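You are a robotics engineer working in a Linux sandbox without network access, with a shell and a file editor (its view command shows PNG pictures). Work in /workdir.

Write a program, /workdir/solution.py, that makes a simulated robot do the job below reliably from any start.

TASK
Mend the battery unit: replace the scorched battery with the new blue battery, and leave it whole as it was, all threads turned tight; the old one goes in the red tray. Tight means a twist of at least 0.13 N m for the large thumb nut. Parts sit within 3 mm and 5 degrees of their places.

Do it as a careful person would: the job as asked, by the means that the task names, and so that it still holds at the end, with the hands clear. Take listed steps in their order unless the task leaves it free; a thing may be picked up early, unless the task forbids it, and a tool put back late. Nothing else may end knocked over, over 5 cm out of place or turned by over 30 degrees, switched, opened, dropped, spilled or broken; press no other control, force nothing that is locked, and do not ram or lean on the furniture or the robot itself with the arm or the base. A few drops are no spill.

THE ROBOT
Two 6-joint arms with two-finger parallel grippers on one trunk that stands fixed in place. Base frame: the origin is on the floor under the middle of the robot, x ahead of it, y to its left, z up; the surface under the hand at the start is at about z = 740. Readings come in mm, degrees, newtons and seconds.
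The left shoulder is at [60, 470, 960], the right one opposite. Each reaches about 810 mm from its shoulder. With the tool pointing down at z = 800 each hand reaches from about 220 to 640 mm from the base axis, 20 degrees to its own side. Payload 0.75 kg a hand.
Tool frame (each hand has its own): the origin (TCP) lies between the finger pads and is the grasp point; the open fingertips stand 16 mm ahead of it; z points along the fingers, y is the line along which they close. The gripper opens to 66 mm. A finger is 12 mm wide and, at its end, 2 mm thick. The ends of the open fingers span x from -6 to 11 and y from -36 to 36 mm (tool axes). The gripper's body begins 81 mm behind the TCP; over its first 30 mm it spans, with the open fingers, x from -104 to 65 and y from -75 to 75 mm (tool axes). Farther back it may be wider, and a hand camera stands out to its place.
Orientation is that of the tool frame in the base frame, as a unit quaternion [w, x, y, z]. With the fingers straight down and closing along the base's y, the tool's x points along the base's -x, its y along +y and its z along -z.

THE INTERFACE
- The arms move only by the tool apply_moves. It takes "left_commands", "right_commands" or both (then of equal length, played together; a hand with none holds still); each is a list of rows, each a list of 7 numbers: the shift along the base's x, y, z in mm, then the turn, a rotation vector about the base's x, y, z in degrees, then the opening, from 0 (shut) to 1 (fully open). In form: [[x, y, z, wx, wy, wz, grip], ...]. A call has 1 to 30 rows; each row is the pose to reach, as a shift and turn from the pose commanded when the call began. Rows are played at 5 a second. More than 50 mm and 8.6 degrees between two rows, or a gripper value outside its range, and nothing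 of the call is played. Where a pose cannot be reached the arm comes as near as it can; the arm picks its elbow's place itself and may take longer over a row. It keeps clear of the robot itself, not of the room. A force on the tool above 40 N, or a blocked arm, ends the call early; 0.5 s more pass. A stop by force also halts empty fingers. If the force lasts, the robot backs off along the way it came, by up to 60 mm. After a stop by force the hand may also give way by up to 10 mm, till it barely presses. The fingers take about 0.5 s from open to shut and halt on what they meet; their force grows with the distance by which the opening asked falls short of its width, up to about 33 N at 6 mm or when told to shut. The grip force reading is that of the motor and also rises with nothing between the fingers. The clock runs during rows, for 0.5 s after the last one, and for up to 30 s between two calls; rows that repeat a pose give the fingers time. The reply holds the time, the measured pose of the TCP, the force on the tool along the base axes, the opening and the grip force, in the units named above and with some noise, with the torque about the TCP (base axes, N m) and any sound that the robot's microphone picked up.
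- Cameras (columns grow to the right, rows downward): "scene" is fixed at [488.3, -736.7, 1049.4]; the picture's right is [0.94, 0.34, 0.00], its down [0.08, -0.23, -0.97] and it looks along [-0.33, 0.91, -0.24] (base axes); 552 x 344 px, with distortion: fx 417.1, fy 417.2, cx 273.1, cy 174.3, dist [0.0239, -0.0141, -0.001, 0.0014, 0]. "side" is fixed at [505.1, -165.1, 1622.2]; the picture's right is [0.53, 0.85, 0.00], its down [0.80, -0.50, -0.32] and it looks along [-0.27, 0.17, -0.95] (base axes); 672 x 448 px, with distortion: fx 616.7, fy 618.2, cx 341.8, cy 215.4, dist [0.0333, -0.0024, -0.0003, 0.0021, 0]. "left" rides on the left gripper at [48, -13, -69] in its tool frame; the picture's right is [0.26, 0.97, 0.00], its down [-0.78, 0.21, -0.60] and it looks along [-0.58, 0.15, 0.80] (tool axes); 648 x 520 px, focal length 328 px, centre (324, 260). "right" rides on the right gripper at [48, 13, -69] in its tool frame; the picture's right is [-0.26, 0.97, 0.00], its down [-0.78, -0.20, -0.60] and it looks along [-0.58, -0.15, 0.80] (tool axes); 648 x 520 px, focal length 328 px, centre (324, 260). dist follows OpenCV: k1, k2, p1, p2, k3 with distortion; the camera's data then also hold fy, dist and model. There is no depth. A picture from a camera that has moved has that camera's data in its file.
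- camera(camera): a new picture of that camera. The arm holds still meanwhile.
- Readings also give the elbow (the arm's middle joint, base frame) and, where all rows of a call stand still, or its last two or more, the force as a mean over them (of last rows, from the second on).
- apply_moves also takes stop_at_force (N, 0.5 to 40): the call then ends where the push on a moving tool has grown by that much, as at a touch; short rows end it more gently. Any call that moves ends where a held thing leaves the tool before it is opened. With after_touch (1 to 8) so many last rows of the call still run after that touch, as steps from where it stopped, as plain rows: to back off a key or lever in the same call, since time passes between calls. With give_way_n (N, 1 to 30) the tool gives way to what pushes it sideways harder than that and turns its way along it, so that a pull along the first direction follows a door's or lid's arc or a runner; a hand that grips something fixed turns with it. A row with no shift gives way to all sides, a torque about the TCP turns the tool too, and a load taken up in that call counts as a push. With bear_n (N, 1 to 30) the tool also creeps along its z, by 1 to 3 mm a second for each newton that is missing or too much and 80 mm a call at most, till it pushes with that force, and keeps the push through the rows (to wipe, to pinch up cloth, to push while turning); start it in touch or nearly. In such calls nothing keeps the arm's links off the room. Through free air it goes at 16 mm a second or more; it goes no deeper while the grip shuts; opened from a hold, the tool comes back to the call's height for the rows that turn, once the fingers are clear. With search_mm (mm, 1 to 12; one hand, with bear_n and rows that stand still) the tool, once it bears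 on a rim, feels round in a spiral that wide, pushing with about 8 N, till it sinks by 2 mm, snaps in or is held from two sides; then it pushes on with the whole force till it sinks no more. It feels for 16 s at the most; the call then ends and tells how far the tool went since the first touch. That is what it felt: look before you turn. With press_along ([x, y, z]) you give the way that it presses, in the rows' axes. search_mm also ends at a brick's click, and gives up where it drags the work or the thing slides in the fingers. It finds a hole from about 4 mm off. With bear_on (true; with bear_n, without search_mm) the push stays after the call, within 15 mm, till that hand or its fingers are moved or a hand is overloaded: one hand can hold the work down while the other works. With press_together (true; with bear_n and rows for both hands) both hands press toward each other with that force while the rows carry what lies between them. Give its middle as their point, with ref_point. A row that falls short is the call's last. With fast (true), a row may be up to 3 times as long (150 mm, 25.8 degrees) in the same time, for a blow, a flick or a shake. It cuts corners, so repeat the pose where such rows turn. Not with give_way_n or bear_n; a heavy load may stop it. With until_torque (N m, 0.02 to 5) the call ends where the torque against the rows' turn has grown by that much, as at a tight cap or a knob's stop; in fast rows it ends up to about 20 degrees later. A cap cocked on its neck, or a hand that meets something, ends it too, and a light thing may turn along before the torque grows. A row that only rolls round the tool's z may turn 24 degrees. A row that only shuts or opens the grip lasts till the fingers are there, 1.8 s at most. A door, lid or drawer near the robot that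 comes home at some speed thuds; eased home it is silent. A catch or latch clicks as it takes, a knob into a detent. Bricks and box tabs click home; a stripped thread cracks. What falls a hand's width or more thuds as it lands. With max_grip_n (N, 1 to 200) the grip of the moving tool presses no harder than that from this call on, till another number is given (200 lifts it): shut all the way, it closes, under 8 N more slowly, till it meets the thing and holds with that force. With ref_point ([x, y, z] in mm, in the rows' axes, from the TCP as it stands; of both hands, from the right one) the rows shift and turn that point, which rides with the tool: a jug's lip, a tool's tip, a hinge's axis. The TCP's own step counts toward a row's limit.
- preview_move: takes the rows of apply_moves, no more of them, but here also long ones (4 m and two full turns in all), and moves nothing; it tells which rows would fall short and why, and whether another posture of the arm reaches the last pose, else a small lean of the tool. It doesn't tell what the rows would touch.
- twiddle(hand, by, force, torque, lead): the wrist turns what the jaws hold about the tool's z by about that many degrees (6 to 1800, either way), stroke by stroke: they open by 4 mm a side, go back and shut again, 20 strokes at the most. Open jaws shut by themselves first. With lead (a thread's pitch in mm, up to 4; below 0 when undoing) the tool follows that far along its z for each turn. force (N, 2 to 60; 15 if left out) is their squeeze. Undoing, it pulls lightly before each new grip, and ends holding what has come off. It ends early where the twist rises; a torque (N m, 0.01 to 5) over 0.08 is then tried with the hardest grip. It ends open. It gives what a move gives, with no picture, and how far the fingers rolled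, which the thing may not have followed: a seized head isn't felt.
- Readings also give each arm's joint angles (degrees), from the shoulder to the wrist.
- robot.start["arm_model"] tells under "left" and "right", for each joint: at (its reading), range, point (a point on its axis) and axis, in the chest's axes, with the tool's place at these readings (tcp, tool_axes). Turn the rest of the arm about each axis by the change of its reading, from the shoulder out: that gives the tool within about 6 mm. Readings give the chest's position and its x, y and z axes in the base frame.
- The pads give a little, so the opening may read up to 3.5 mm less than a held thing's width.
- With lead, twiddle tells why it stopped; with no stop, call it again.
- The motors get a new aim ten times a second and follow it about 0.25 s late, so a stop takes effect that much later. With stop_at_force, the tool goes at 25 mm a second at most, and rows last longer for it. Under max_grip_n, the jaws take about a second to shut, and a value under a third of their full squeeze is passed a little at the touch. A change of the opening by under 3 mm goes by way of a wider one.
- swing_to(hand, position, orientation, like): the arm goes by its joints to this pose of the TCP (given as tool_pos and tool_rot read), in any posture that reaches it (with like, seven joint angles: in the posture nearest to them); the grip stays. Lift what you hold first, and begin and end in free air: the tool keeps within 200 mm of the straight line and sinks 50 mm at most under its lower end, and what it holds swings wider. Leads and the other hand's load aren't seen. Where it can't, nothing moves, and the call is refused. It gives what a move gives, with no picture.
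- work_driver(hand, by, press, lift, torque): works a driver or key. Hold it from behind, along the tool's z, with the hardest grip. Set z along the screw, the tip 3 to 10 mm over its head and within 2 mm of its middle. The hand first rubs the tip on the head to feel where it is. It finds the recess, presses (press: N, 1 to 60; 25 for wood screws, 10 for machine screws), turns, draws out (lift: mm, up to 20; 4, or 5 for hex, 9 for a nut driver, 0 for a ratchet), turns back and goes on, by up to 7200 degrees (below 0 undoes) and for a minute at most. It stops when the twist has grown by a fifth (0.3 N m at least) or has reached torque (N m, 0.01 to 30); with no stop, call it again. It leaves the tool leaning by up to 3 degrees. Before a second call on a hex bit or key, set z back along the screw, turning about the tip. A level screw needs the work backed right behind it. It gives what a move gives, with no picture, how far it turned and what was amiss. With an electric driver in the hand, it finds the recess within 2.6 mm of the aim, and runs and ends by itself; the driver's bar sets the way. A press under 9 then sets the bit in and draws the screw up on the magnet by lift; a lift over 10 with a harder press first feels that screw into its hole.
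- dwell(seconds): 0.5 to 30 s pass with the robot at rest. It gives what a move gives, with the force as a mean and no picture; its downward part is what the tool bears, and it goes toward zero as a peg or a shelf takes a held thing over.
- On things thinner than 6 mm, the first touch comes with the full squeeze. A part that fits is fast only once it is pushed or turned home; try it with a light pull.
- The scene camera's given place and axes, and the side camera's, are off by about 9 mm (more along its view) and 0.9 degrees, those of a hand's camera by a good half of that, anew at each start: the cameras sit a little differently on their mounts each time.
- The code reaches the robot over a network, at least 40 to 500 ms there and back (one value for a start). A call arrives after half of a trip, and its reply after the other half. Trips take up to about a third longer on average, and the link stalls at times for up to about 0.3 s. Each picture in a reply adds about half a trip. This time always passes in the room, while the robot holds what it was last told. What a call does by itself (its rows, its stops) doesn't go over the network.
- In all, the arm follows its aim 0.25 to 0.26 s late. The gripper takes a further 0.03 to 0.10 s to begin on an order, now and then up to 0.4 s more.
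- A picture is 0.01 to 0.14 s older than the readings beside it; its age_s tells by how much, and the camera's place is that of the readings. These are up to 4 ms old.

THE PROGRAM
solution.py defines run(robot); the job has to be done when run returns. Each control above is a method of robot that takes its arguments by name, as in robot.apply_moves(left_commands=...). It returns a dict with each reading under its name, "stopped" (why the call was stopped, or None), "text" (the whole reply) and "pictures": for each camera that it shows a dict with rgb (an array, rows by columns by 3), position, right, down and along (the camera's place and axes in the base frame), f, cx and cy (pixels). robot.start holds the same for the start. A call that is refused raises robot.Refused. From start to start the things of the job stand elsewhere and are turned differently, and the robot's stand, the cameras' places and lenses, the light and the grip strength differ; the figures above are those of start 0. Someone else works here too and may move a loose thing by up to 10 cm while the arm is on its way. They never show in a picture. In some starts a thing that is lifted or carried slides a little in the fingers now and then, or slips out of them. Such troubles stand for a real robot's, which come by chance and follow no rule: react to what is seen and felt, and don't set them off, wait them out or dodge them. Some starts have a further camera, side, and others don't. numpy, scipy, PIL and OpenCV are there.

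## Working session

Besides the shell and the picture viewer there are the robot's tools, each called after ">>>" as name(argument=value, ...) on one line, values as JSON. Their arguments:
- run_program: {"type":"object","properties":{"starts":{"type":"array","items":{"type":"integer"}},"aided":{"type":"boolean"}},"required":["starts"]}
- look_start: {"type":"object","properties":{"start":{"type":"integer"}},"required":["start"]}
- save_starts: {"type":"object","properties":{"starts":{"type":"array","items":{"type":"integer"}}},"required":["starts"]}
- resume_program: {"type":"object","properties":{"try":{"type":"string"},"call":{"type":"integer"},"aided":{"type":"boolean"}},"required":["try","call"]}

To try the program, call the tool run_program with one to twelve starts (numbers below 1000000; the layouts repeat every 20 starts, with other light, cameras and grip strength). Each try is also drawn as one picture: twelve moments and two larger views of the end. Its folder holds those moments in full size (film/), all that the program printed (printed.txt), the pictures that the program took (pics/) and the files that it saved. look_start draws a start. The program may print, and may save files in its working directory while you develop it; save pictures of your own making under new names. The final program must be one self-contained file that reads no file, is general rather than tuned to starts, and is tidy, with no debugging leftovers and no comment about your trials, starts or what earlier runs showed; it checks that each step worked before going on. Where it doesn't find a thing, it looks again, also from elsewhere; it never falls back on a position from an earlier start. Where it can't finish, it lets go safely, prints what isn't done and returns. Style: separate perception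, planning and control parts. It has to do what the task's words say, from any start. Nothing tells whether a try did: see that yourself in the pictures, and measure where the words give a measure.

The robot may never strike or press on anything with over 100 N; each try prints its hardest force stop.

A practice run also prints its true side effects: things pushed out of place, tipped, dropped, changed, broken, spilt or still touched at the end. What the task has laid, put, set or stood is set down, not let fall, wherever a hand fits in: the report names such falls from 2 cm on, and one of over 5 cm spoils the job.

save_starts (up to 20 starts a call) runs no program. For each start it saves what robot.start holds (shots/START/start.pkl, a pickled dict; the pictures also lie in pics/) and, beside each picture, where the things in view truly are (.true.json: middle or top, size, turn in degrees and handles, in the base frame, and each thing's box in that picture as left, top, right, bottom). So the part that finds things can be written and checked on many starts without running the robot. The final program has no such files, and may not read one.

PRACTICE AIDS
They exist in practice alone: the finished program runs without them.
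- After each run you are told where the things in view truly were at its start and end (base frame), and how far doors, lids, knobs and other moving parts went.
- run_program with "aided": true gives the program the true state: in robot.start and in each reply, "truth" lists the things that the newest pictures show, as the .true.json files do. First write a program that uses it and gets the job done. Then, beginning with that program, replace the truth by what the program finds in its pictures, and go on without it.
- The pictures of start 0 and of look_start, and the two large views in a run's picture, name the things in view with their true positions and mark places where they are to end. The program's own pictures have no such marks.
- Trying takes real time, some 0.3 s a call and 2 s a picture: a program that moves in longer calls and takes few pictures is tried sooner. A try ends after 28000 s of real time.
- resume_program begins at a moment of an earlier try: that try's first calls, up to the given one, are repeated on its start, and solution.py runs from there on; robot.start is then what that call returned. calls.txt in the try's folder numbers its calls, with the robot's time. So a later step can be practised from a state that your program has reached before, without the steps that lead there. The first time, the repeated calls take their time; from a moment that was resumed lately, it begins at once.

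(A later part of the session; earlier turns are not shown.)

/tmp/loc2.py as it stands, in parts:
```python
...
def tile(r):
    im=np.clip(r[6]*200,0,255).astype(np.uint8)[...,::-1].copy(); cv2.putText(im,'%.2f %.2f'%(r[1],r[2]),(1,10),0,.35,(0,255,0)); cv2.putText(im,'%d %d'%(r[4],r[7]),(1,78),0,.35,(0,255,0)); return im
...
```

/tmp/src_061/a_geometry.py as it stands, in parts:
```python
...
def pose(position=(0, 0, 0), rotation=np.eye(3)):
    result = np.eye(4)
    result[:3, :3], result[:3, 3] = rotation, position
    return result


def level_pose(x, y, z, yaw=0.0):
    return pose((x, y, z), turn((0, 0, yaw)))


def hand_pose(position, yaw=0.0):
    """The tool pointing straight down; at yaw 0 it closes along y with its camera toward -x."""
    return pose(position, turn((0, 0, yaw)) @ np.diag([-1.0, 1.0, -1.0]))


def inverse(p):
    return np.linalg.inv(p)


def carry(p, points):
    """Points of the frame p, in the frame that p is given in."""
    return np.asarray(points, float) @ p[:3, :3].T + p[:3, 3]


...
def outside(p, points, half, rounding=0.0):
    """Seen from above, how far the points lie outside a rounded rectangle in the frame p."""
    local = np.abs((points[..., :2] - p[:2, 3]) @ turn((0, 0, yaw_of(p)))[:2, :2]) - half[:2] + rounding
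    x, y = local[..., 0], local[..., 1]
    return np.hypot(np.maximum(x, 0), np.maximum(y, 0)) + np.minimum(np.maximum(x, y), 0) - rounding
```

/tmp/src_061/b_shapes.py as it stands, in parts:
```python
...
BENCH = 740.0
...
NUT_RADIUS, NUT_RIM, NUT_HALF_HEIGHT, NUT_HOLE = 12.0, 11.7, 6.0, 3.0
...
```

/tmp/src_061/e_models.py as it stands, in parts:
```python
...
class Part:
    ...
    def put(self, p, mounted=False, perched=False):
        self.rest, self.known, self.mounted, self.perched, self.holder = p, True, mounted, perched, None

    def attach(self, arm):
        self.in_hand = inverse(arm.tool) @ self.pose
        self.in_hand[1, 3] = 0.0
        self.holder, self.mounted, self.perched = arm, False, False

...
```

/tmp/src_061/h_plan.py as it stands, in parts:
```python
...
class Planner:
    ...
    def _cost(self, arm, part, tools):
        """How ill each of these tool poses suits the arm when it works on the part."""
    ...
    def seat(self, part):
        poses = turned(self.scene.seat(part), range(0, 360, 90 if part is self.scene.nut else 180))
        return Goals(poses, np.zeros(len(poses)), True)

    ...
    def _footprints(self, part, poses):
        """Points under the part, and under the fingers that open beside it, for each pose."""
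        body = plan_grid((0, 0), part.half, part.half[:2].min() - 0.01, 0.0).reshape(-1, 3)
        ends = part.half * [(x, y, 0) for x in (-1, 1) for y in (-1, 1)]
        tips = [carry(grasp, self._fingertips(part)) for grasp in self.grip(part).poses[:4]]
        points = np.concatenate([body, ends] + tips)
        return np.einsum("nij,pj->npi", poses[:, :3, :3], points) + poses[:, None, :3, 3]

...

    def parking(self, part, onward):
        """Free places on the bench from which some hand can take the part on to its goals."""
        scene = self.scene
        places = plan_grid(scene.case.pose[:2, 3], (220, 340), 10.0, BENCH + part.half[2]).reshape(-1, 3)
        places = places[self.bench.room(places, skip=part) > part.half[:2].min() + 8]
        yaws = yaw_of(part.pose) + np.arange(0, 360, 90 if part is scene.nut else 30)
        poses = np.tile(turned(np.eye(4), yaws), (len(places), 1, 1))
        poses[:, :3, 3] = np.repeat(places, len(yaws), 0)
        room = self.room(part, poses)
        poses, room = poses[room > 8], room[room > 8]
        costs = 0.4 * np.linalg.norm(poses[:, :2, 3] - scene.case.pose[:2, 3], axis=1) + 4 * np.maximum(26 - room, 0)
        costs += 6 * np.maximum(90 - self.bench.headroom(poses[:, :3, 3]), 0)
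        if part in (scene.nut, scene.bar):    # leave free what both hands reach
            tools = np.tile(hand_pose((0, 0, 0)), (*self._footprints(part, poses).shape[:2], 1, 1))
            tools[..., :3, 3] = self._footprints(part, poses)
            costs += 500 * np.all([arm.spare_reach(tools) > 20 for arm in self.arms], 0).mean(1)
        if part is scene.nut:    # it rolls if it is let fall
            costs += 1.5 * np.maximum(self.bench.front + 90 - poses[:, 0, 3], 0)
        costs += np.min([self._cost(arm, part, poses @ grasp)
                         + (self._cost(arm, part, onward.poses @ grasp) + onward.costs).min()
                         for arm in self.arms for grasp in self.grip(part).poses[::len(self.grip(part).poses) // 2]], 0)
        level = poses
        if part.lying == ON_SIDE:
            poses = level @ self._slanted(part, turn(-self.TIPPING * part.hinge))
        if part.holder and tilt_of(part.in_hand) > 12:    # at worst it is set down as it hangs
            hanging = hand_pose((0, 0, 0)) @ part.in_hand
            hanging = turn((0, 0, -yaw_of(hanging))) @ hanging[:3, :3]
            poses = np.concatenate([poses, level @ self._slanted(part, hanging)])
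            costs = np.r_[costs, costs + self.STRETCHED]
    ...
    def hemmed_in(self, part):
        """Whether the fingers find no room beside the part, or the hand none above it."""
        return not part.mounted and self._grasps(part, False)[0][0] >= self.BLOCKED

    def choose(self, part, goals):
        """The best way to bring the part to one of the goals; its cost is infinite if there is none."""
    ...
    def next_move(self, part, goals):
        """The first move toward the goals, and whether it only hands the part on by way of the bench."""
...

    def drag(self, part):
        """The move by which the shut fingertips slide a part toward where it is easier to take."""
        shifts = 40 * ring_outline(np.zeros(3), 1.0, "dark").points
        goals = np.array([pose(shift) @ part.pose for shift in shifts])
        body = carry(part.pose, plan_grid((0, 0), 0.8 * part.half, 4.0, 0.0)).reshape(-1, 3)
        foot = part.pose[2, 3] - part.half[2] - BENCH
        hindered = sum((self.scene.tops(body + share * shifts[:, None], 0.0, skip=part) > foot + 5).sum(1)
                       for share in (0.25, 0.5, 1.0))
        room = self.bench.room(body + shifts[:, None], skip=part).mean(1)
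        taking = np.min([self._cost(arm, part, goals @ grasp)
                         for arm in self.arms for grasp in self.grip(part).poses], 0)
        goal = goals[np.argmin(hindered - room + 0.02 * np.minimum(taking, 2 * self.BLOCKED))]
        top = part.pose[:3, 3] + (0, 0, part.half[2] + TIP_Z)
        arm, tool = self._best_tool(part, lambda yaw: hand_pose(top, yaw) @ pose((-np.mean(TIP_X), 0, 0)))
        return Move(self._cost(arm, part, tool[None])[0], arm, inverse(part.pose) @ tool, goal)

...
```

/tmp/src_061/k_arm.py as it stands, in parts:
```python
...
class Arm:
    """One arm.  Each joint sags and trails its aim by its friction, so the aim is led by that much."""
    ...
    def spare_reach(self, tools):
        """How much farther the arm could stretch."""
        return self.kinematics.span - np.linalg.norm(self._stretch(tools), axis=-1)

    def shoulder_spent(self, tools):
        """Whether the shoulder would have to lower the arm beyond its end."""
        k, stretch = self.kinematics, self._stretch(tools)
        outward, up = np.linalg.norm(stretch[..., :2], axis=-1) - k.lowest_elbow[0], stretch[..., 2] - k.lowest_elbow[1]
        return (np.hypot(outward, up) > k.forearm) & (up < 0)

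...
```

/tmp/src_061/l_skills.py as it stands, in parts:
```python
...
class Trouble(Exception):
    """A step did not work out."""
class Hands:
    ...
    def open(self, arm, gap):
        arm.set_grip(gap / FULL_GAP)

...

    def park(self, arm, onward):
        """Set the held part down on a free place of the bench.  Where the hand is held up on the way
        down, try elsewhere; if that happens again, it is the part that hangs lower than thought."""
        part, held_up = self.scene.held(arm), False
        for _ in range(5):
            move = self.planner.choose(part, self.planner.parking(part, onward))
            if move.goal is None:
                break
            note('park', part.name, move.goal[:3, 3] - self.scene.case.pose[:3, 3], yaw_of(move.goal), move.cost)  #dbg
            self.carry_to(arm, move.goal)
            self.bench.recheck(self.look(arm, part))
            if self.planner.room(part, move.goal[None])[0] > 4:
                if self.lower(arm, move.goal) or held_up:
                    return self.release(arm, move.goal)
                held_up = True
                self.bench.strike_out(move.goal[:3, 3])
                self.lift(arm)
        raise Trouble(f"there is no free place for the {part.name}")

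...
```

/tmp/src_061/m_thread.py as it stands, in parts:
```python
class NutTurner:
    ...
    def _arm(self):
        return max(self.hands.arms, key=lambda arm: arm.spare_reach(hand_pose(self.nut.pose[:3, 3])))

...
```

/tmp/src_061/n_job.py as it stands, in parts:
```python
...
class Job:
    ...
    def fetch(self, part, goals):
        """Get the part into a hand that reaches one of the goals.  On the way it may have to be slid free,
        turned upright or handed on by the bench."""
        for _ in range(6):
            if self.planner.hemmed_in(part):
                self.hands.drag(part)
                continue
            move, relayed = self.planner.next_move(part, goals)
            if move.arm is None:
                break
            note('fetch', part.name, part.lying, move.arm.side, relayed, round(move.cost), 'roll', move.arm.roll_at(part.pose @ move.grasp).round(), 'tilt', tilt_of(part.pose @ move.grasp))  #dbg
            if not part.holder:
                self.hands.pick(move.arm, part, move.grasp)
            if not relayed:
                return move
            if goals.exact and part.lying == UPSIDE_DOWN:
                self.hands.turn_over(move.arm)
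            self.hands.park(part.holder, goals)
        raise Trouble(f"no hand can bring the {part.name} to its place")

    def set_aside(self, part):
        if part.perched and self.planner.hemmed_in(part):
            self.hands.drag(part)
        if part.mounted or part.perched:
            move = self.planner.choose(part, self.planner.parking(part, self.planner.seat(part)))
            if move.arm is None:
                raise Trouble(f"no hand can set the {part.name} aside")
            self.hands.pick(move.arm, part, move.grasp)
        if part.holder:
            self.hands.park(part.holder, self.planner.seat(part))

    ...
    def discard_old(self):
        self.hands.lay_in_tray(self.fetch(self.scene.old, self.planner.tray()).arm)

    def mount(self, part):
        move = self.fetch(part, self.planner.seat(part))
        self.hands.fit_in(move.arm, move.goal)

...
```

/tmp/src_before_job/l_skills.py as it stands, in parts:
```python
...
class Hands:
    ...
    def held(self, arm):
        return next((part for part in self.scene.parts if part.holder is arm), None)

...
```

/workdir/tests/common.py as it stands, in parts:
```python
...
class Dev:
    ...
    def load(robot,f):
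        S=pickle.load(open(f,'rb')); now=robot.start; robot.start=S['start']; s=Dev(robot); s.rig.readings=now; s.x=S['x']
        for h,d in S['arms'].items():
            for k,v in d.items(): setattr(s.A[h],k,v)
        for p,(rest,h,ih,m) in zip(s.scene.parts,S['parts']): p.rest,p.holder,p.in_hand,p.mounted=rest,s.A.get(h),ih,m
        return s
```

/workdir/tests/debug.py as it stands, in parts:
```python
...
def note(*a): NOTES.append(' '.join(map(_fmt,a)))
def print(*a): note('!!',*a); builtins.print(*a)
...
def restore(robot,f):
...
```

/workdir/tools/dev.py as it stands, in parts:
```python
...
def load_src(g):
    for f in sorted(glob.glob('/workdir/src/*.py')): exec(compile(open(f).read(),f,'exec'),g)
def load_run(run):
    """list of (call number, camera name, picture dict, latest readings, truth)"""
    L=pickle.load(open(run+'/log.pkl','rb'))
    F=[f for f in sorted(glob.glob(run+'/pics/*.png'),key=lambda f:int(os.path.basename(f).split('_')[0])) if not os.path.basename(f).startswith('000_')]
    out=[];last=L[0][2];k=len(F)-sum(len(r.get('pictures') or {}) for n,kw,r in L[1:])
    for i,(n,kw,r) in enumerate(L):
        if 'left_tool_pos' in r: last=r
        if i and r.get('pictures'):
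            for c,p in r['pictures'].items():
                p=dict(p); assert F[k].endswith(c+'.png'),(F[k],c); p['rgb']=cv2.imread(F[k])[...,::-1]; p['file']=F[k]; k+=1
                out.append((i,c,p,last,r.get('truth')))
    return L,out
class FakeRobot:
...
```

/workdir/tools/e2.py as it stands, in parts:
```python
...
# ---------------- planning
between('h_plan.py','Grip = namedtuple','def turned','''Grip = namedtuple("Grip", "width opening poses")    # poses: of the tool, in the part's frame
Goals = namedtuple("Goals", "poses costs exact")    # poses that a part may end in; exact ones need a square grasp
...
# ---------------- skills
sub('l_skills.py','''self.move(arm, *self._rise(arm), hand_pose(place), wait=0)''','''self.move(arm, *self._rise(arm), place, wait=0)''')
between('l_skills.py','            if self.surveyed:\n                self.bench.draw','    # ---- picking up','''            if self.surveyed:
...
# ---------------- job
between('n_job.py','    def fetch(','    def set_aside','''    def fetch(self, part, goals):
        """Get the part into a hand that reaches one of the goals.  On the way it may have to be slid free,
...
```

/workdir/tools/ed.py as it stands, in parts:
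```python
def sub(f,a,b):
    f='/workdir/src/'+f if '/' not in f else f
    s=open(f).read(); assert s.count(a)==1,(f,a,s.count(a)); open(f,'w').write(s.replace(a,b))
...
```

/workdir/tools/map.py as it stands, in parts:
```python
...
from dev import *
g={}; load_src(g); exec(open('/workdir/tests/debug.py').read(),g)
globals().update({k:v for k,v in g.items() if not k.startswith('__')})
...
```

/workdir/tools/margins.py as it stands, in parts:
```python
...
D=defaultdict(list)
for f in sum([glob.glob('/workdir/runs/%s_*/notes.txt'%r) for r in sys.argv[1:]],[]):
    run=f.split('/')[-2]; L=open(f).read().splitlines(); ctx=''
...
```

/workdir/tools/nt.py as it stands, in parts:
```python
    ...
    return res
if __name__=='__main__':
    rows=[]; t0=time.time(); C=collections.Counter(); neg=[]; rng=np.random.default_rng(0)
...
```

```bash
cd /workdir/tools; python3 - <<'E'
from ed import *
sub('h_plan.py','''    def parking(self, part, onward):
        """Free places on the bench from which some hand can take the part on to its goals."""
''','''    def _shared(self, points, spare):
        """Whether both hands reach each point with so much to spare."""
        tools = np.tile(hand_pose((0, 0, 0)), (*points.shape[:-1], 1, 1))
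        tools[..., :3, 3] = points
        return np.all([arm.spare_reach(tools) > spare for arm in self.arms], 0)

    def parking(self, part, onward, well_away=False):
        """Free places on the bench from which some hand can take the part on to its goals.  Those well away
        from what both hands reach will do even if the part must be handed back from there."""
''')
sub('h_plan.py','''        if part in (scene.nut, scene.bar):    # leave free what both hands reach
            tools = np.tile(hand_pose((0, 0, 0)), (*self._footprints(part, poses).shape[:2], 1, 1))
            tools[..., :3, 3] = self._footprints(part, poses)
            costs += 500 * np.all([arm.spare_reach(tools) > 20 for arm in self.arms], 0).mean(1)
''','''        if well_away:
            costs[self._shared(self._footprints(part, poses), -60).any(1)] = np.inf
        elif part in (scene.nut, scene.bar):    # leave free what both hands reach
            costs += 500 * self._shared(self._footprints(part, poses), 20).mean(1)
''')
sub('h_plan.py','''        costs += np.min([self._cost(arm, part, poses @ grasp)
                         + (self._cost(arm, part, onward.poses @ grasp) + onward.costs).min()
''','''        at_most = self.STRETCHED + self.RELAY if well_away else np.inf
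        costs += np.min([self._cost(arm, part, poses @ grasp)
                         + min((self._cost(arm, part, onward.poses @ grasp) + onward.costs).min(), at_most)
''')
sub('h_plan.py','''    def drag(self, part):
        """The move by which''','''    def in_the_way(self, part, goals):
        """The loose part, if any, that lies where this one could be handed on toward its goals."""
        scene = self.scene
        others = [other for other in (scene.nut, scene.bar, scene.new) if other is not part and not other.mounted]
        for other in others:
            other.known = False
        relay = self.choose(part, self.parking(part, goals))
        for other in others:
            other.known = True
        if others and relay.cost < self.BLOCKED:
            return min(others, key=lambda other: outside(other.pose, relay.goal[:3, 3], other.half))
        return None

    def drag(self, part):
        """The move by which''')
sub('l_skills.py','''    def park(self, arm, onward):''','''    def park(self, arm, onward, well_away=False):''')
sub('l_skills.py','''self.planner.parking(part, onward))
            if move.goal is None:
                break
            note('park\'''','''self.planner.parking(part, onward, well_away))
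            if move.goal is None:
                break
            note('park\'''')
sub('n_job.py','''        for _ in range(6):
            if self.planner.hemmed_in(part):
                self.hands.drag(part)
                continue
            move, relayed = self.planner.next_move(part, goals)
''','''        for _ in range(8):
            if self.planner.hemmed_in(part):
                self.hands.drag(part)
                continue
            move, relayed = self.planner.next_move(part, goals)
            if move.cost >= self.planner.BLOCKED and self.make_way(part, goals):
                continue
''')
sub('n_job.py','''    def set_aside(self, part):''','''    def make_way(self, part, goals):
        """Clear the place by which the part can be handed on; tells whether something was moved for that."""
        other = self.planner.in_the_way(part, goals)
        if other is None:
            return False
        onward = self.planner.seat(other)
        move = self.planner.choose(other, self.planner.parking(other, onward, well_away=True))
        note('make way', other.name, move.cost)  #dbg
        if move.cost >= self.planner.BLOCKED:
            return False
        self.hands.pick(move.arm, other, move.grasp)
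        self.hands.park(move.arm, onward, well_away=True)
        return True

    def set_aside(self, part):''')
E
cat > stands.py <<'E'
"""stands.py: the planner's choices for layouts of past runs, shifted to other stands, with the tray and battery moved"""
import os; os.environ['OMP_NUM_THREADS']=os.environ['OPENBLAS_NUM_THREADS']='1'
from dev import *
import builtins, multiprocessing as mp
g={}; load_src(g); exec(open('/workdir/tests/debug.py').read(),g)
globals().update({k:v for k,v in g.items() if not k.startswith('__')})
cv2.setNumThreads(1)
Arm.tool=property(lambda s:getattr(s,'_t',hand_pose((300,300,1000))))
def job_of(run,stand):
    L=pickle.load(open(run+'/log.pkl','rb')); job=restore(FakeRobot(L[0][2]),run+'/snap_17.pkl')
    sc=job.scene
    if stand is None: return job
    d=np.array(stand,float)-sc.case.pose[:2,3]; k=np.rint(d/4).astype(int)
    for p in sc.parts: p.rest=pose((*d,0))@p.rest
    M=np.float32([[1,0,k[1]],[0,1,k[0]]]); b=sc.bench
    b.bare,b.clutter=(cv2.warpAffine(m.astype(np.uint8),M,m.shape[::-1],flags=0,borderMode=cv2.BORDER_REPLICATE)>0 for m in (b.bare,b.clutter)); b.front+=d[0]
    for a in job.arms: a.error=a.error*0
    return job
def simulate(job):
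    sc,pl,h=job.scene,job.planner,job.hands; out=[]
    def pick(arm,part,grasp):
        c=pl._cost(arm,part,(part.pose@grasp)[None])[0]; arm._t=part.pose@grasp; part.attach(arm); out.append('%s%s%s'%(part.name.split()[-1][:3] if 'batt' not in part.name else part.name[:3],arm.side[0].upper(),'!%d'%c if c>1500 else ''))
    def park(arm,onward,well_away=False):
        part=sc.held(arm); m=pl.choose(part,pl.parking(part,onward,well_away))
        if m.goal is None: raise Trouble('no park '+part.name)
        part.put(m.goal); out.append(('AWAY' if well_away else 'p')+('!%d'%m.cost if m.cost>1900 else ''))
    def tray(arm):
        m=pl.choose(sc.old,pl.tray()); sc.old.put(m.goal); out.append('t'+('!%d'%m.cost if m.cost>1900 else ''))
    def fit(arm,goal):
        part=sc.held(arm); c=pl._cost(arm,part,(goal@inverse(part.in_hand))[None])[0]; part.put(goal,mounted=True); out.append('f'+('!%d'%c if c>1500 else ''))
    def drag(part):
        m=pl.drag(part); out.append('drag')
        if np.isinf(m.cost): raise Trouble('no drag')
        part.put(m.goal)
    h.pick,h.park,h.lay_in_tray,h.fit_in,h.drag=pick,park,tray,fit,drag
    arm=job.turner._arm(); out.append('sp%d'%arm.spare_reach(hand_pose(sc.nut.pose[:3,3]+(0,0,13))))
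    try:
        pick(arm,sc.nut,hand_pose((0,0,13))); job.set_aside(sc.nut); job.set_aside(sc.bar); job.discard_old(); job.mount(sc.new); job.mount(sc.bar)
        m=job.fetch(sc.nut,pl.seat(sc.nut)); fit(m.arm,m.goal)
    except Trouble as t: out.append('FAIL '+str(t))
    return ' '.join(out)
def one(a):
    run,stand=a
    try: job=job_of(run,stand)
    except Exception as e: return '%s skip'%run[-12:]
    sc=job.scene
    return '%s %s case %s new %s tray %s %s'%(run[14:],stand,sc.case.pose[:2,3].round(),sc.new.pose[:2,3].round(),sc.tray.pose[:2,3].round(),simulate(job))
if __name__=='__main__':
    runs=[r for pat in sys.argv[1].split(',') for r in sorted(glob.glob('/workdir/runs/'+pat)) if os.path.exists(r+'/snap_17.pkl')]
    stands=[None if s=='-' else tuple(map(int,s.split(','))) for s in sys.argv[2:]]
    with mp.Pool(os.cpu_count()) as pool:
        for line in pool.imap(one,[(r,s) for s in stands for r in runs]): builtins.print(line,flush=True)
E
nproc; time python3 stands.py 062_start108 - 365,-40 365,-90
```

```text
2
062_start108 None case [369. -41.] new [339. 160.] tray [ 337. -219.] sp74 nutR p barR p scoR t newL p newR f barR f nutR f
062_start108 (365, -40) case [365. -40.] new [335. 161.] tray [ 333. -219.] sp77 nutR p barR p scoR t barL AWAY newL p newR f barL f nutR f
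062_start108 (365, -90) case [365. -90.] new [335. 111.] tray [ 333. -269.] sp116 nutR p barR p scoR t newL p newR f barR f nutR f
real	0m4.532s
user	0m8.116s
sys	0m0.182s
```

```bash
cd /workdir/tools; timeout 570 python3 stands.py '058_*,059_*,060_*' 365,-40 368,-36 315,10 365,10 415,10 415,-40 465,-40 365,60 415,60 365,-90 315,-40 > /tmp/sweep.txt; wc -l /tmp/sweep.txt; grep -c AWAY /tmp/sweep.txt; grep '!\|FAIL\|AWAY\|drag' /tmp/sweep.txt | cut -c1-200
```

```text
330 /tmp/sweep.txt
16
058_start32 (365, -40) case [365. -40.] new [375. 197.] tray [ 364. -230.] sp76 nutR p barR p scoR t barL AWAY newL p newR f barL f nutR f
058_start35 (365, -40) case [365. -40.] new [391. 132.] tray [ 356. -225.] sp77 nutR p barL p scoR t barL AWAY newL p newR f barL f nutR f
059_start36 (365, -40) case [365. -40.] new [300. 148.] tray [ 340. -214.] sp77 nutR p barL p scoR t newL f!2624 barL f nutR f
060_start52 (365, -40) case [365. -40.] new [375. 196.] tray [ 364. -230.] sp76 nutR p barR p scoR t barL AWAY newL p newR f barL f nutR f
060_start56 (365, -40) case [365. -40.] new [302. 148.] tray [ 338. -214.] sp76 nutR p barR p scoR t newL f!2623 barR f nutR f
058_start32 (368, -36) case [368. -36.] new [378. 201.] tray [ 367. -226.] sp71 nutR p barR p scoR t barL AWAY newL p newR f barL f nutR f
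058_start35 (368, -36) case [368. -36.] new [394. 136.] tray [ 359. -221.] sp72 nutR p barL p scoR t barL AWAY newL p newR f barL f nutR f
059_start36 (368, -36) case [368. -36.] new [303. 152.] tray [ 343. -210.] sp72 nutR p barL p scoR t newL f!2619 barL f nutR f
059_start37 (368, -36) case [368. -36.] new [407. 220.] tray [ 362. -218.] sp71 nutR p barR p scoR t barL AWAY newL p newR f barL f nutR f
059_start45 (368, -36) case [368. -36.] new [360. 104.] tray [ 355. -234.] sp72 nutR p barL p scoR t newL f!2624 barL f nutR f
060_start52 (368, -36) case [368. -36.] new [378. 200.] tray [ 367. -226.] sp71 nutR p barR p scoR t barL AWAY newL p newR f barL f nutR f
060_start56 (368, -36) case [368. -36.] new [305. 152.] tray [ 341. -210.] sp71 nutR p barL p scoR t newL f!2617 barL f nutR f
058_start49 (315, 10) case [315.  10.] new [215. 201.] tray [ 323. -155.] sp78 nutL p barL p scoR t drag newL f barL f nutL f
059_start39 (315, 10) case [315.  10.] new [200. 163.] tray [ 293. -157.] sp78 nutL p barL p scoR t drag FAIL no drag
060_start69 (315, 10) case [315.  10.] new [214. 202.] tray [ 324. -155.] sp78 nutL p barL p scoR t drag newL f barL f nutL f
058_start32 (415, -40) case [415. -40.] new [425. 197.] tray [ 414. -230.] sp46 nutR p barR p scoR t barL AWAY newL p newR f barL p barR f nutR f
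058_start35 (415, -40) case [415. -40.] new [441. 132.] tray [ 406. -225.] sp46 nutR p barL!2640 p!2736 scoR t newL p!2762 newR!2630 f barL f!2640 nutR f
059_start36 (415, -40) case [415. -40.] new [350. 148.] tray [ 390. -214.] sp46 nutR p barR p scoR t FAIL no hand can bring the new battery to its place
059_start45 (415, -40) case [415. -40.] new [407. 100.] tray [ 402. -238.] sp46 nutR p barL!2640 p!2740 scoR t FAIL no hand can bring the new battery to its place
060_start52 (415, -40) case [415. -40.] new [425. 196.] tray [ 414. -230.] sp46 nutR p barR p scoR t barL AWAY newL p newR f barL p barR f nutR f
060_start55 (415, -40) case [415. -40.] new [445. 129.] tray [ 404. -224.] sp46 nutR p barR p scoR t newL p!2742 newR!2623 f barR f nutR f
060_start56 (415, -40) case [415. -40.] new [352. 148.] tray [ 388. -214.] sp46 nutR p barL!2640 p!2724 scoR t FAIL no hand can bring the new battery to its place
058_start32 (465, -40) case [465. -40.] new [475. 197.] tray [ 464. -230.] sp13 nutR p barR p!6060 scoR t FAIL no hand can bring the new battery to its place
058_start35 (465, -40) case [465. -40.] new [491. 132.] tray [ 456. -225.] sp13 nutR p FAIL no hand can set the clamp bar aside
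059_start36 (465, -40) case [465. -40.] new [400. 148.] tray [ 440. -214.] sp13 nutR p FAIL no hand can set the clamp bar aside
059_start39 (465, -40) case [465. -40.] new [350. 113.] tray [ 443. -207.] sp13 nutR p barR p scoR t barL AWAY newL p newR f barL p barR f nutR f
059_start45 (465, -40) case [465. -40.] new [457. 100.] tray [ 452. -238.] sp13 nutR p FAIL no hand can set the clamp bar aside
060_start52 (465, -40) case [465. -40.] new [475. 196.] tray [ 464. -230.] sp13 nutR p barR p!6071 scoR t FAIL no hand can bring the new battery to its place
060_start55 (465, -40) case [465. -40.] new [495. 129.] tray [ 454. -224.] sp13 nutR p barR p scoR t FAIL no hand can bring the new battery to its place
060_start56 (465, -40) case [465. -40.] new [402. 148.] tray [ 438. -214.] sp13 nutR p barR p scoR t FAIL no hand can bring the new battery to its place
058_start32 (365, -90) case [365. -90.] new [375. 147.] tray [ 364. -280.] sp116 nutR p barR p scoR t barL AWAY newL p newR f barL p barR f nutR f
058_start35 (365, -90) case [365. -90.] new [391.  82.] tray [ 356. -275.] sp116 nutR p barR p scoR t barL AWAY newL p newR f barL p barR f nutR f
059_start36 (365, -90) case [365. -90.] new [300.  98.] tray [ 340. -264.] sp116 nutR p barR p scoR t barL AWAY newL p newR f barL p barR f nutR f
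059_start45 (365, -90) case [365. -90.] new [357.  50.] tray [ 352. -288.] sp116 nutR p barR p scoR t barL AWAY newL p newR f barL p barR f nutR f
060_start52 (365, -90) case [365. -90.] new [375. 146.] tray [ 364. -280.] sp116 nutR p barR p scoR t barL AWAY newL p newR f barL p barR f nutR f
060_start56 (365, -90) case [365. -90.] new [302.  98.] tray [ 338. -264.] sp116 nutR p barR p scoR t barL AWAY newL p newR f barL p barR f nutR f
058_start49 (315, -40) case [315. -40.] new [215. 151.] tray [ 323. -205.] sp104 nutR p barL p scoR t drag newL p newR f barL f nutR f
059_start39 (315, -40) case [315. -40.] new [200. 113.] tray [ 293. -207.] sp104 nutR p barL p scoR t drag FAIL no drag
060_start69 (315, -40) case [315. -40.] new [214. 152.] tray [ 324. -205.] sp104 nutR p barL p scoR t drag newL f barL f nutR f
```

```bash
cd /workdir/tools; grep -n "make_way\|well_away" ../src/*.py | wc -l; python3 map.py 060_start56 17 | head -8; cp ../view/a.jpg /tmp/m1.jpg; python3 map.py 060_start69 17 | head -8;  python3 -c "
import cv2,numpy as np
cv2.imwrite('../view/a.jpg',np.vstack([cv2.imread('/tmp/m1.jpg'),cv2.imread('../view/a.jpg')]))"; grep -n "KEEP_OFF\|HAND_MIDDLE" ../src/e_models.py ../src/a_geometry.py
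```

```text
9
case [318.  11. 740.] 0
red tray [ 291. -163.  753.] 16
good battery [317.  45. 764.] 0
scorched battery [318. -23. 764.] 0
new battery [254. 199. 750.] 114
clamp bar [318.  11. 778.] 0
thumb nut [318.  11. 789.] 0
case [318.  11. 740.] 0
case [467. -39. 740.] 0
red tray [ 476. -204.  753.] 5
good battery [467.  -5. 764.] 0
scorched battery [467. -73. 764.] 0
new battery [366. 153. 750.] 50
clamp bar [467. -39. 778.] 0
thumb nut [467. -39. 789.] 0
case [467. -39. 740.] 0
```

View /workdir/view/a.jpg

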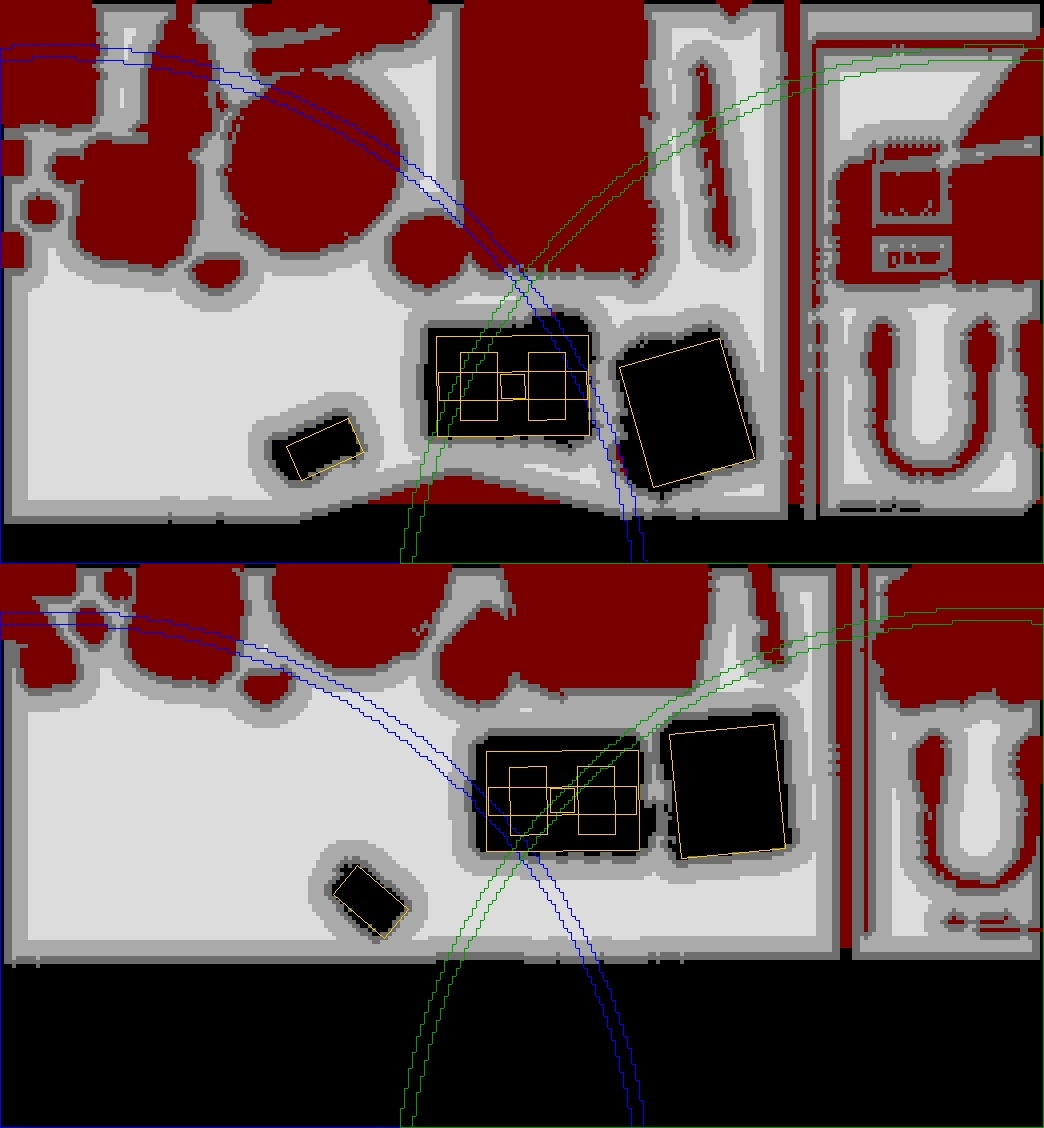

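```bash
cd /workdir/tools; cat > synth.py <<'E'
"""synth.py first count: the planner's choices for random layouts"""
from stands import *
import stands
STANDS=[(415,10),(365,-40),(465,-40),(315,10),(365,-90),(365,10),(365,60),(415,60),(415,-40),(415,-90),(315,-40),(315,60),(465,60),(465,-90)]
def make(seed):
    r=np.random.default_rng(seed); stand=np.array(STANDS[seed%len(STANDS)],float)+r.normal(0,3,2)
    job=job_of('/workdir/runs/060_start69',tuple(stand)); sc=job.scene; b=sc.bench; G=b.grid
    for p in (sc.tray,sc.new): b.bare|=(outside(p.rest,G,p.half)<22)&(outside(sc.case.rest,G,sc.case.half)>6)
    while 1:
        t=level_pose(stand[0]+r.uniform(-81,30),stand[1]+r.uniform(-206,-150),753,r.uniform(-25,25))
        if outside(sc.case.rest,carry(t,sc.tray.half*[(1,1,0),(-1,1,0)]),sc.case.half).min()>8: break
    while 1:
        n=level_pose(stand[0]+r.uniform(-114,80),stand[1]+r.uniform(133,255),749.5,r.uniform(-180,180))
        if n[0,3]>245 and outside(sc.case.rest,carry(n,sc.new.half*[(1,1,0),(-1,1,0),(1,-1,0),(-1,-1,0)]),sc.case.half).min()>18: break
    sc.tray.rest,sc.new.rest=t,n
    for p in (sc.tray,sc.new): b.bare&=outside(p.rest,G,p.half)>5
    b.bare&=G[...,0]>230-0.28*np.abs(G[...,1]-55)
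    return job
def one(seed):
    job=make(seed); sc=job.scene
    return '%d case %s new %s tray %s %s'%(seed,sc.case.pose[:2,3].round(),sc.new.pose[:2,3].round(),sc.tray.pose[:2,3].round(),simulate(job))
if __name__=='__main__':
    seeds=range(int(sys.argv[1]),int(sys.argv[1])+int(sys.argv[2])) if sys.argv[1]!='-' else list(map(int,sys.argv[2:]))
    with mp.Pool(2) as pool:
        for line in pool.imap(one,seeds): builtins.print(line,flush=True)
E
timeout 570 python3 synth.py 0 350 > /tmp/sweep.txt; wc -l /tmp/sweep.txt; grep -c AWAY /tmp/sweep.txt; grep '!\|FAIL\|AWAY\|drag' /tmp/sweep.txt | cut -c1-170
```

```text
350 /tmp/sweep.txt
4
29 case [364. -40.] new [254. 141.] tray [ 340. -231.] sp77 nutR p barR p scoR t barL AWAY newL p newR f barL f nutR f
82 case [470.  63.] new [538. 223.] tray [413. -88.] sp26 nutL p barL p barL AWAY scoL p scoR t newL f barL f nutL f
88 case [363. -92.] new [273.  62.] tray [ 358. -259.] sp119 nutR p barR p!5323 scoR t newR f nutR AWAY barL p barR f nutR f
195 case [466. -87.] new [386.  66.] tray [ 472. -276.] sp45 nutR p barR p scoR t FAIL no hand can bring the new battery to its place
204 case [418. -40.] new [343. 101.] tray [ 405. -233.] sp44 nutR p barR p scoR t barL AWAY newL p newR f barL p barR f nutR f
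254 case [467. -41.] new [446. 201.] tray [ 469. -237.] sp12 nutR p barR p scoR t newL p!2722 newR!2636 f barR f nutR f
```

```bash
cd /workdir/tools; cat > synmap.py <<'E'
from synth import *
ims=[]
for seed in map(int,sys.argv[1:]):
    job=make(seed); sc=job.scene; b=sc.bench; G=b.grid; pl=job.planner; snaps=[]
    orig=job.mount
    def mount(part,orig=orig):
        if part is sc.new:
            room=b.room(G.reshape(-1,3),skip=None).reshape(G.shape[:2])
            tools=np.tile(hand_pose((0,0,0)),(*G.shape[:2],1,1)); tools[...,:3,3]=G; tools[...,2,3]=BENCH+22
            im=np.zeros((*G.shape[:2],3),np.uint8); im[room>0]=110; im[room>8]=170; im[room>26]=220; im[b.clutter]=(0,0,120)
            im=cv2.resize(im,None,fx=4,fy=4,interpolation=0)
            for a,c in zip(job.arms,((255,0,0),(0,160,0))):
                for lim in (2,20):
                    m=cv2.resize(((a.spare_reach(tools)>lim)&~a.shoulder_spent(tools)).astype(np.uint8),None,fx=4,fy=4,interpolation=0)
                    cv2.drawContours(im,cv2.findContours(m,cv2.RETR_LIST,cv2.CHAIN_APPROX_NONE)[0],-1,c,1)
            for p in sc.parts:
                pts=carry(p.pose,p.half*[(1,1,0),(1,-1,0),(-1,-1,0),(-1,1,0)])[:,:2]-G[0,0,:2]
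                cv2.polylines(im,[np.int32(pts[:,::-1])],True,(0,200,255),1)
            ims.append(im[::-1,::-1][80:520,250:950])
        orig(part)
    job.mount=mount
    builtins.print(seed,simulate(job)); builtins.print([n for n in g['NOTES'] if 'make' in n or 'fetch' in n]); g['NOTES'].clear()
if len(ims)%2: ims.append(ims[0]*0)
cv2.imwrite('../view/a.jpg',np.vstack([np.hstack(ims[i:i+2]) for i in range(0,len(ims),2)]))
E
python3 synmap.py 88 195 254 82
```

```text
88 sp119 nutR p barR p!5323 scoR t newR f nutR AWAY barL p barR f nutR f
['fetch scorched battery 0 right False 21 roll 130.00 tilt 0.00', 'fetch new battery 0 right False 50 roll -134.00 tilt 0.00', 'make way thumb nut 166.60', 'fetch clamp bar 0 left True 446 roll 23.00 tilt 0.00', 'fetch clamp bar 0 right False 2 roll 28.00 tilt 0.00', 'fetch thumb nut 0 right False 0 roll -53.00 tilt 0.00']
195 sp45 nutR p barR p scoR t FAIL no hand can bring the new battery to its place
['fetch scorched battery 0 right False 22 roll -39.00 tilt 0.00', 'make way clamp bar inf']
254 sp12 nutR p barR p scoR t newL p!2722 newR!2636 f barR f nutR f
['fetch scorched battery 0 right False 24 roll 135.00 tilt 0.00', 'make way clamp bar 3427.04', 'fetch new battery 0 left True 2723 roll -52.00 tilt 0.00', 'make way clamp bar 3444.53', 'fetch new battery 0 right False 2687 roll -150.00 tilt 0.00', 'fetch clamp bar 0 right False 578 roll 37.00 tilt 0.00', 'fetch thumb nut 0 right False 574 roll -91.00 tilt 0.00']
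82 sp26 nutL p barL p barL AWAY scoL p scoR t newL f barL f nutL f
['make way clamp bar 118.81', 'fetch scorched battery 0 left True 671 roll -131.00 tilt 0.00', 'fetch scorched battery 0 right False 28 roll 120.00 tilt 0.00', 'fetch new battery 0 left False 643 roll -41.00 tilt 0.00', 'fetch clamp bar 0 left False 50 roll -49.00 tilt 0.00', 'fetch thumb nut 0 left False 49 roll 80.00 tilt 0.00']
```

View /workdir/view/a.jpg

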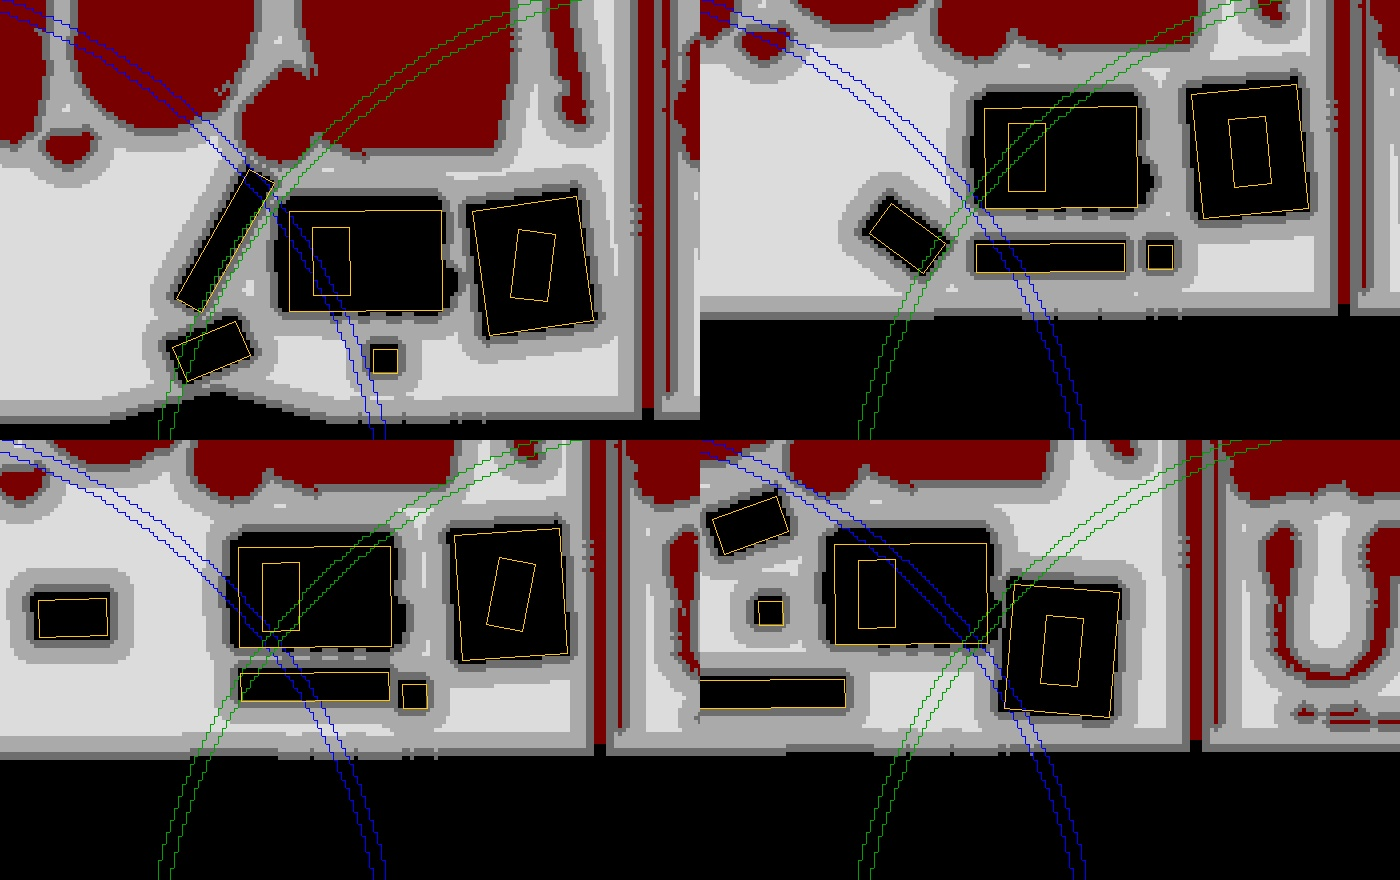

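```bash
cd /workdir/tools; python3 - <<'E'
from ed import *
sub('h_plan.py','''    def parking(self, part, onward, well_away=False):''','''    def _crowding(self, places):
        """How much worse off the long bar is for a parking place, with the nut at each of these places."""
        bar = self.scene.bar
        goals, losses = self.parking(bar, self.seat(bar)), np.full(len(places), self.BLOCKED / 2)
        for k in np.argsort(goals.costs)[:400]:
            clear = outside(goals.poses[k], places, bar.half) > NUT_RADIUS + 20
            losses[clear] = np.minimum(losses[clear], goals.costs[k] - goals.costs.min())
        return losses - losses.min(initial=self.BLOCKED / 2)

    def parking(self, part, onward, well_away=False):''')
sub('h_plan.py','''            costs += 1.5 * np.maximum(self.bench.front + 90 - poses[:, 0, 3], 0)
''','''            costs += 1.5 * np.maximum(self.bench.front + 90 - poses[:, 0, 3], 0)
            if scene.bar.mounted and not scene.new.mounted:
                costs += self._crowding(poses[:, :3, 3])
''')
E
sed -n '/def _shared/,/def _grasps/p' ../src/h_plan.py; python3 synmap.py 88 195 254 82 29 204 | grep -v "^\["; python3 stands.py 062_start108 - 365,-40
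```

```text
    def _shared(self, points, spare):
        """Whether both hands reach each point with so much to spare."""
        tools = np.tile(hand_pose((0, 0, 0)), (*points.shape[:-1], 1, 1))
        tools[..., :3, 3] = points
        return np.all([arm.spare_reach(tools) > spare for arm in self.arms], 0)

    def _crowding(self, places):
        """How much worse off the long bar is for a parking place, with the nut at each of these places."""
        bar = self.scene.bar
        goals, losses = self.parking(bar, self.seat(bar)), np.full(len(places), self.BLOCKED / 2)
        for k in np.argsort(goals.costs)[:400]:
            clear = outside(goals.poses[k], places, bar.half) > NUT_RADIUS + 20
            losses[clear] = np.minimum(losses[clear], goals.costs[k] - goals.costs.min())
        return losses - losses.min(initial=self.BLOCKED / 2)

    def parking(self, part, onward, well_away=False):
        """Free places on the bench from which some hand can take the part on to its goals.  Those well away
        from what both hands reach will do even if the part must be handed back from there."""
        scene = self.scene
        places = plan_grid(scene.case.pose[:2, 3], (220, 340), 10.0, BENCH + part.half[2]).reshape(-1, 3)
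        places = places[self.bench.room(places, skip=part) > part.half[:2].min() + 8]
        yaws = yaw_of(part.pose) + np.arange(0, 360, 90 if part is scene.nut else 30)
        poses = np.tile(turned(np.eye(4), yaws), (len(places), 1, 1))
        poses[:, :3, 3] = np.repeat(places, len(yaws), 0)
        room = self.room(part, poses)
        poses, room = poses[room > 8], room[room > 8]
        costs = 0.4 * np.linalg.norm(poses[:, :2, 3] - scene.case.pose[:2, 3], axis=1) + 4 * np.maximum(26 - room, 0)
        costs += 6 * np.maximum(90 - self.bench.headroom(poses[:, :3, 3]), 0)
        if well_away:
            costs[self._shared(self._footprints(part, poses), -60).any(1)] = np.inf
        elif part in (scene.nut, scene.bar):    # leave free what both hands reach
            costs += 500 * self._shared(self._footprints(part, poses), 20).mean(1)
        if part is scene.nut:    # it rolls if it is let fall
            costs += 1.5 * np.maximum(self.bench.front + 90 - poses[:, 0, 3], 0)
            if scene.bar.mounted and not scene.new.mounted:
                costs += self._crowding(poses[:, :3, 3])
        at_most = self.STRETCHED + self.RELAY if well_away else np.inf
        costs += np.min([self._cost(arm, part, poses @ grasp)
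                         + min((self._cost(arm, part, onward.poses @ grasp) + onward.costs).min(), at_most)
                         for arm in self.arms for grasp in self.grip(part).poses[::len(self.grip(part).poses) // 2]], 0)
        level = poses
        if part.lying == ON_SIDE:
            poses = level @ self._slanted(part, turn(-self.TIPPING * part.hinge))
        if part.holder and tilt_of(part.in_hand) > 12:    # at worst it is set down as it hangs
            hanging = hand_pose((0, 0, 0)) @ part.in_hand
            hanging = turn((0, 0, -yaw_of(hanging))) @ hanging[:3, :3]
            poses = np.concatenate([poses, level @ self._slanted(part, hanging)])
            costs = np.r_[costs, costs + self.STRETCHED]
        return Goals(poses[np.isfinite(costs)], costs[np.isfinite(costs)], False)

    def _grasps(self, part, square):
88 sp119 nutR p barR p scoR t newR f barR f nutR f
195 sp45 nutR p barR p scoR t newL p newR f barR f nutR f
254 sp12 nutR p barR p scoR t newL p newR f barR f nutR f
82 sp26 nutL p barL p barL AWAY scoL p scoR t newL f barL f nutL f
29 sp77 nutR p barR p scoR t newL p newR f barR f nutR f
204 sp44 nutR p barR p scoR t newL p newR f barR f nutR f
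062_start108 None case [369. -41.] new [339. 160.] tray [ 337. -219.] sp74 nutR p barR p scoR t newL p newR f barR f nutR f
062_start108 (365, -40) case [365. -40.] new [335. 161.] tray [ 333. -219.] sp77 nutR p barR p scoR t newL p newR f barR f nutR f
```

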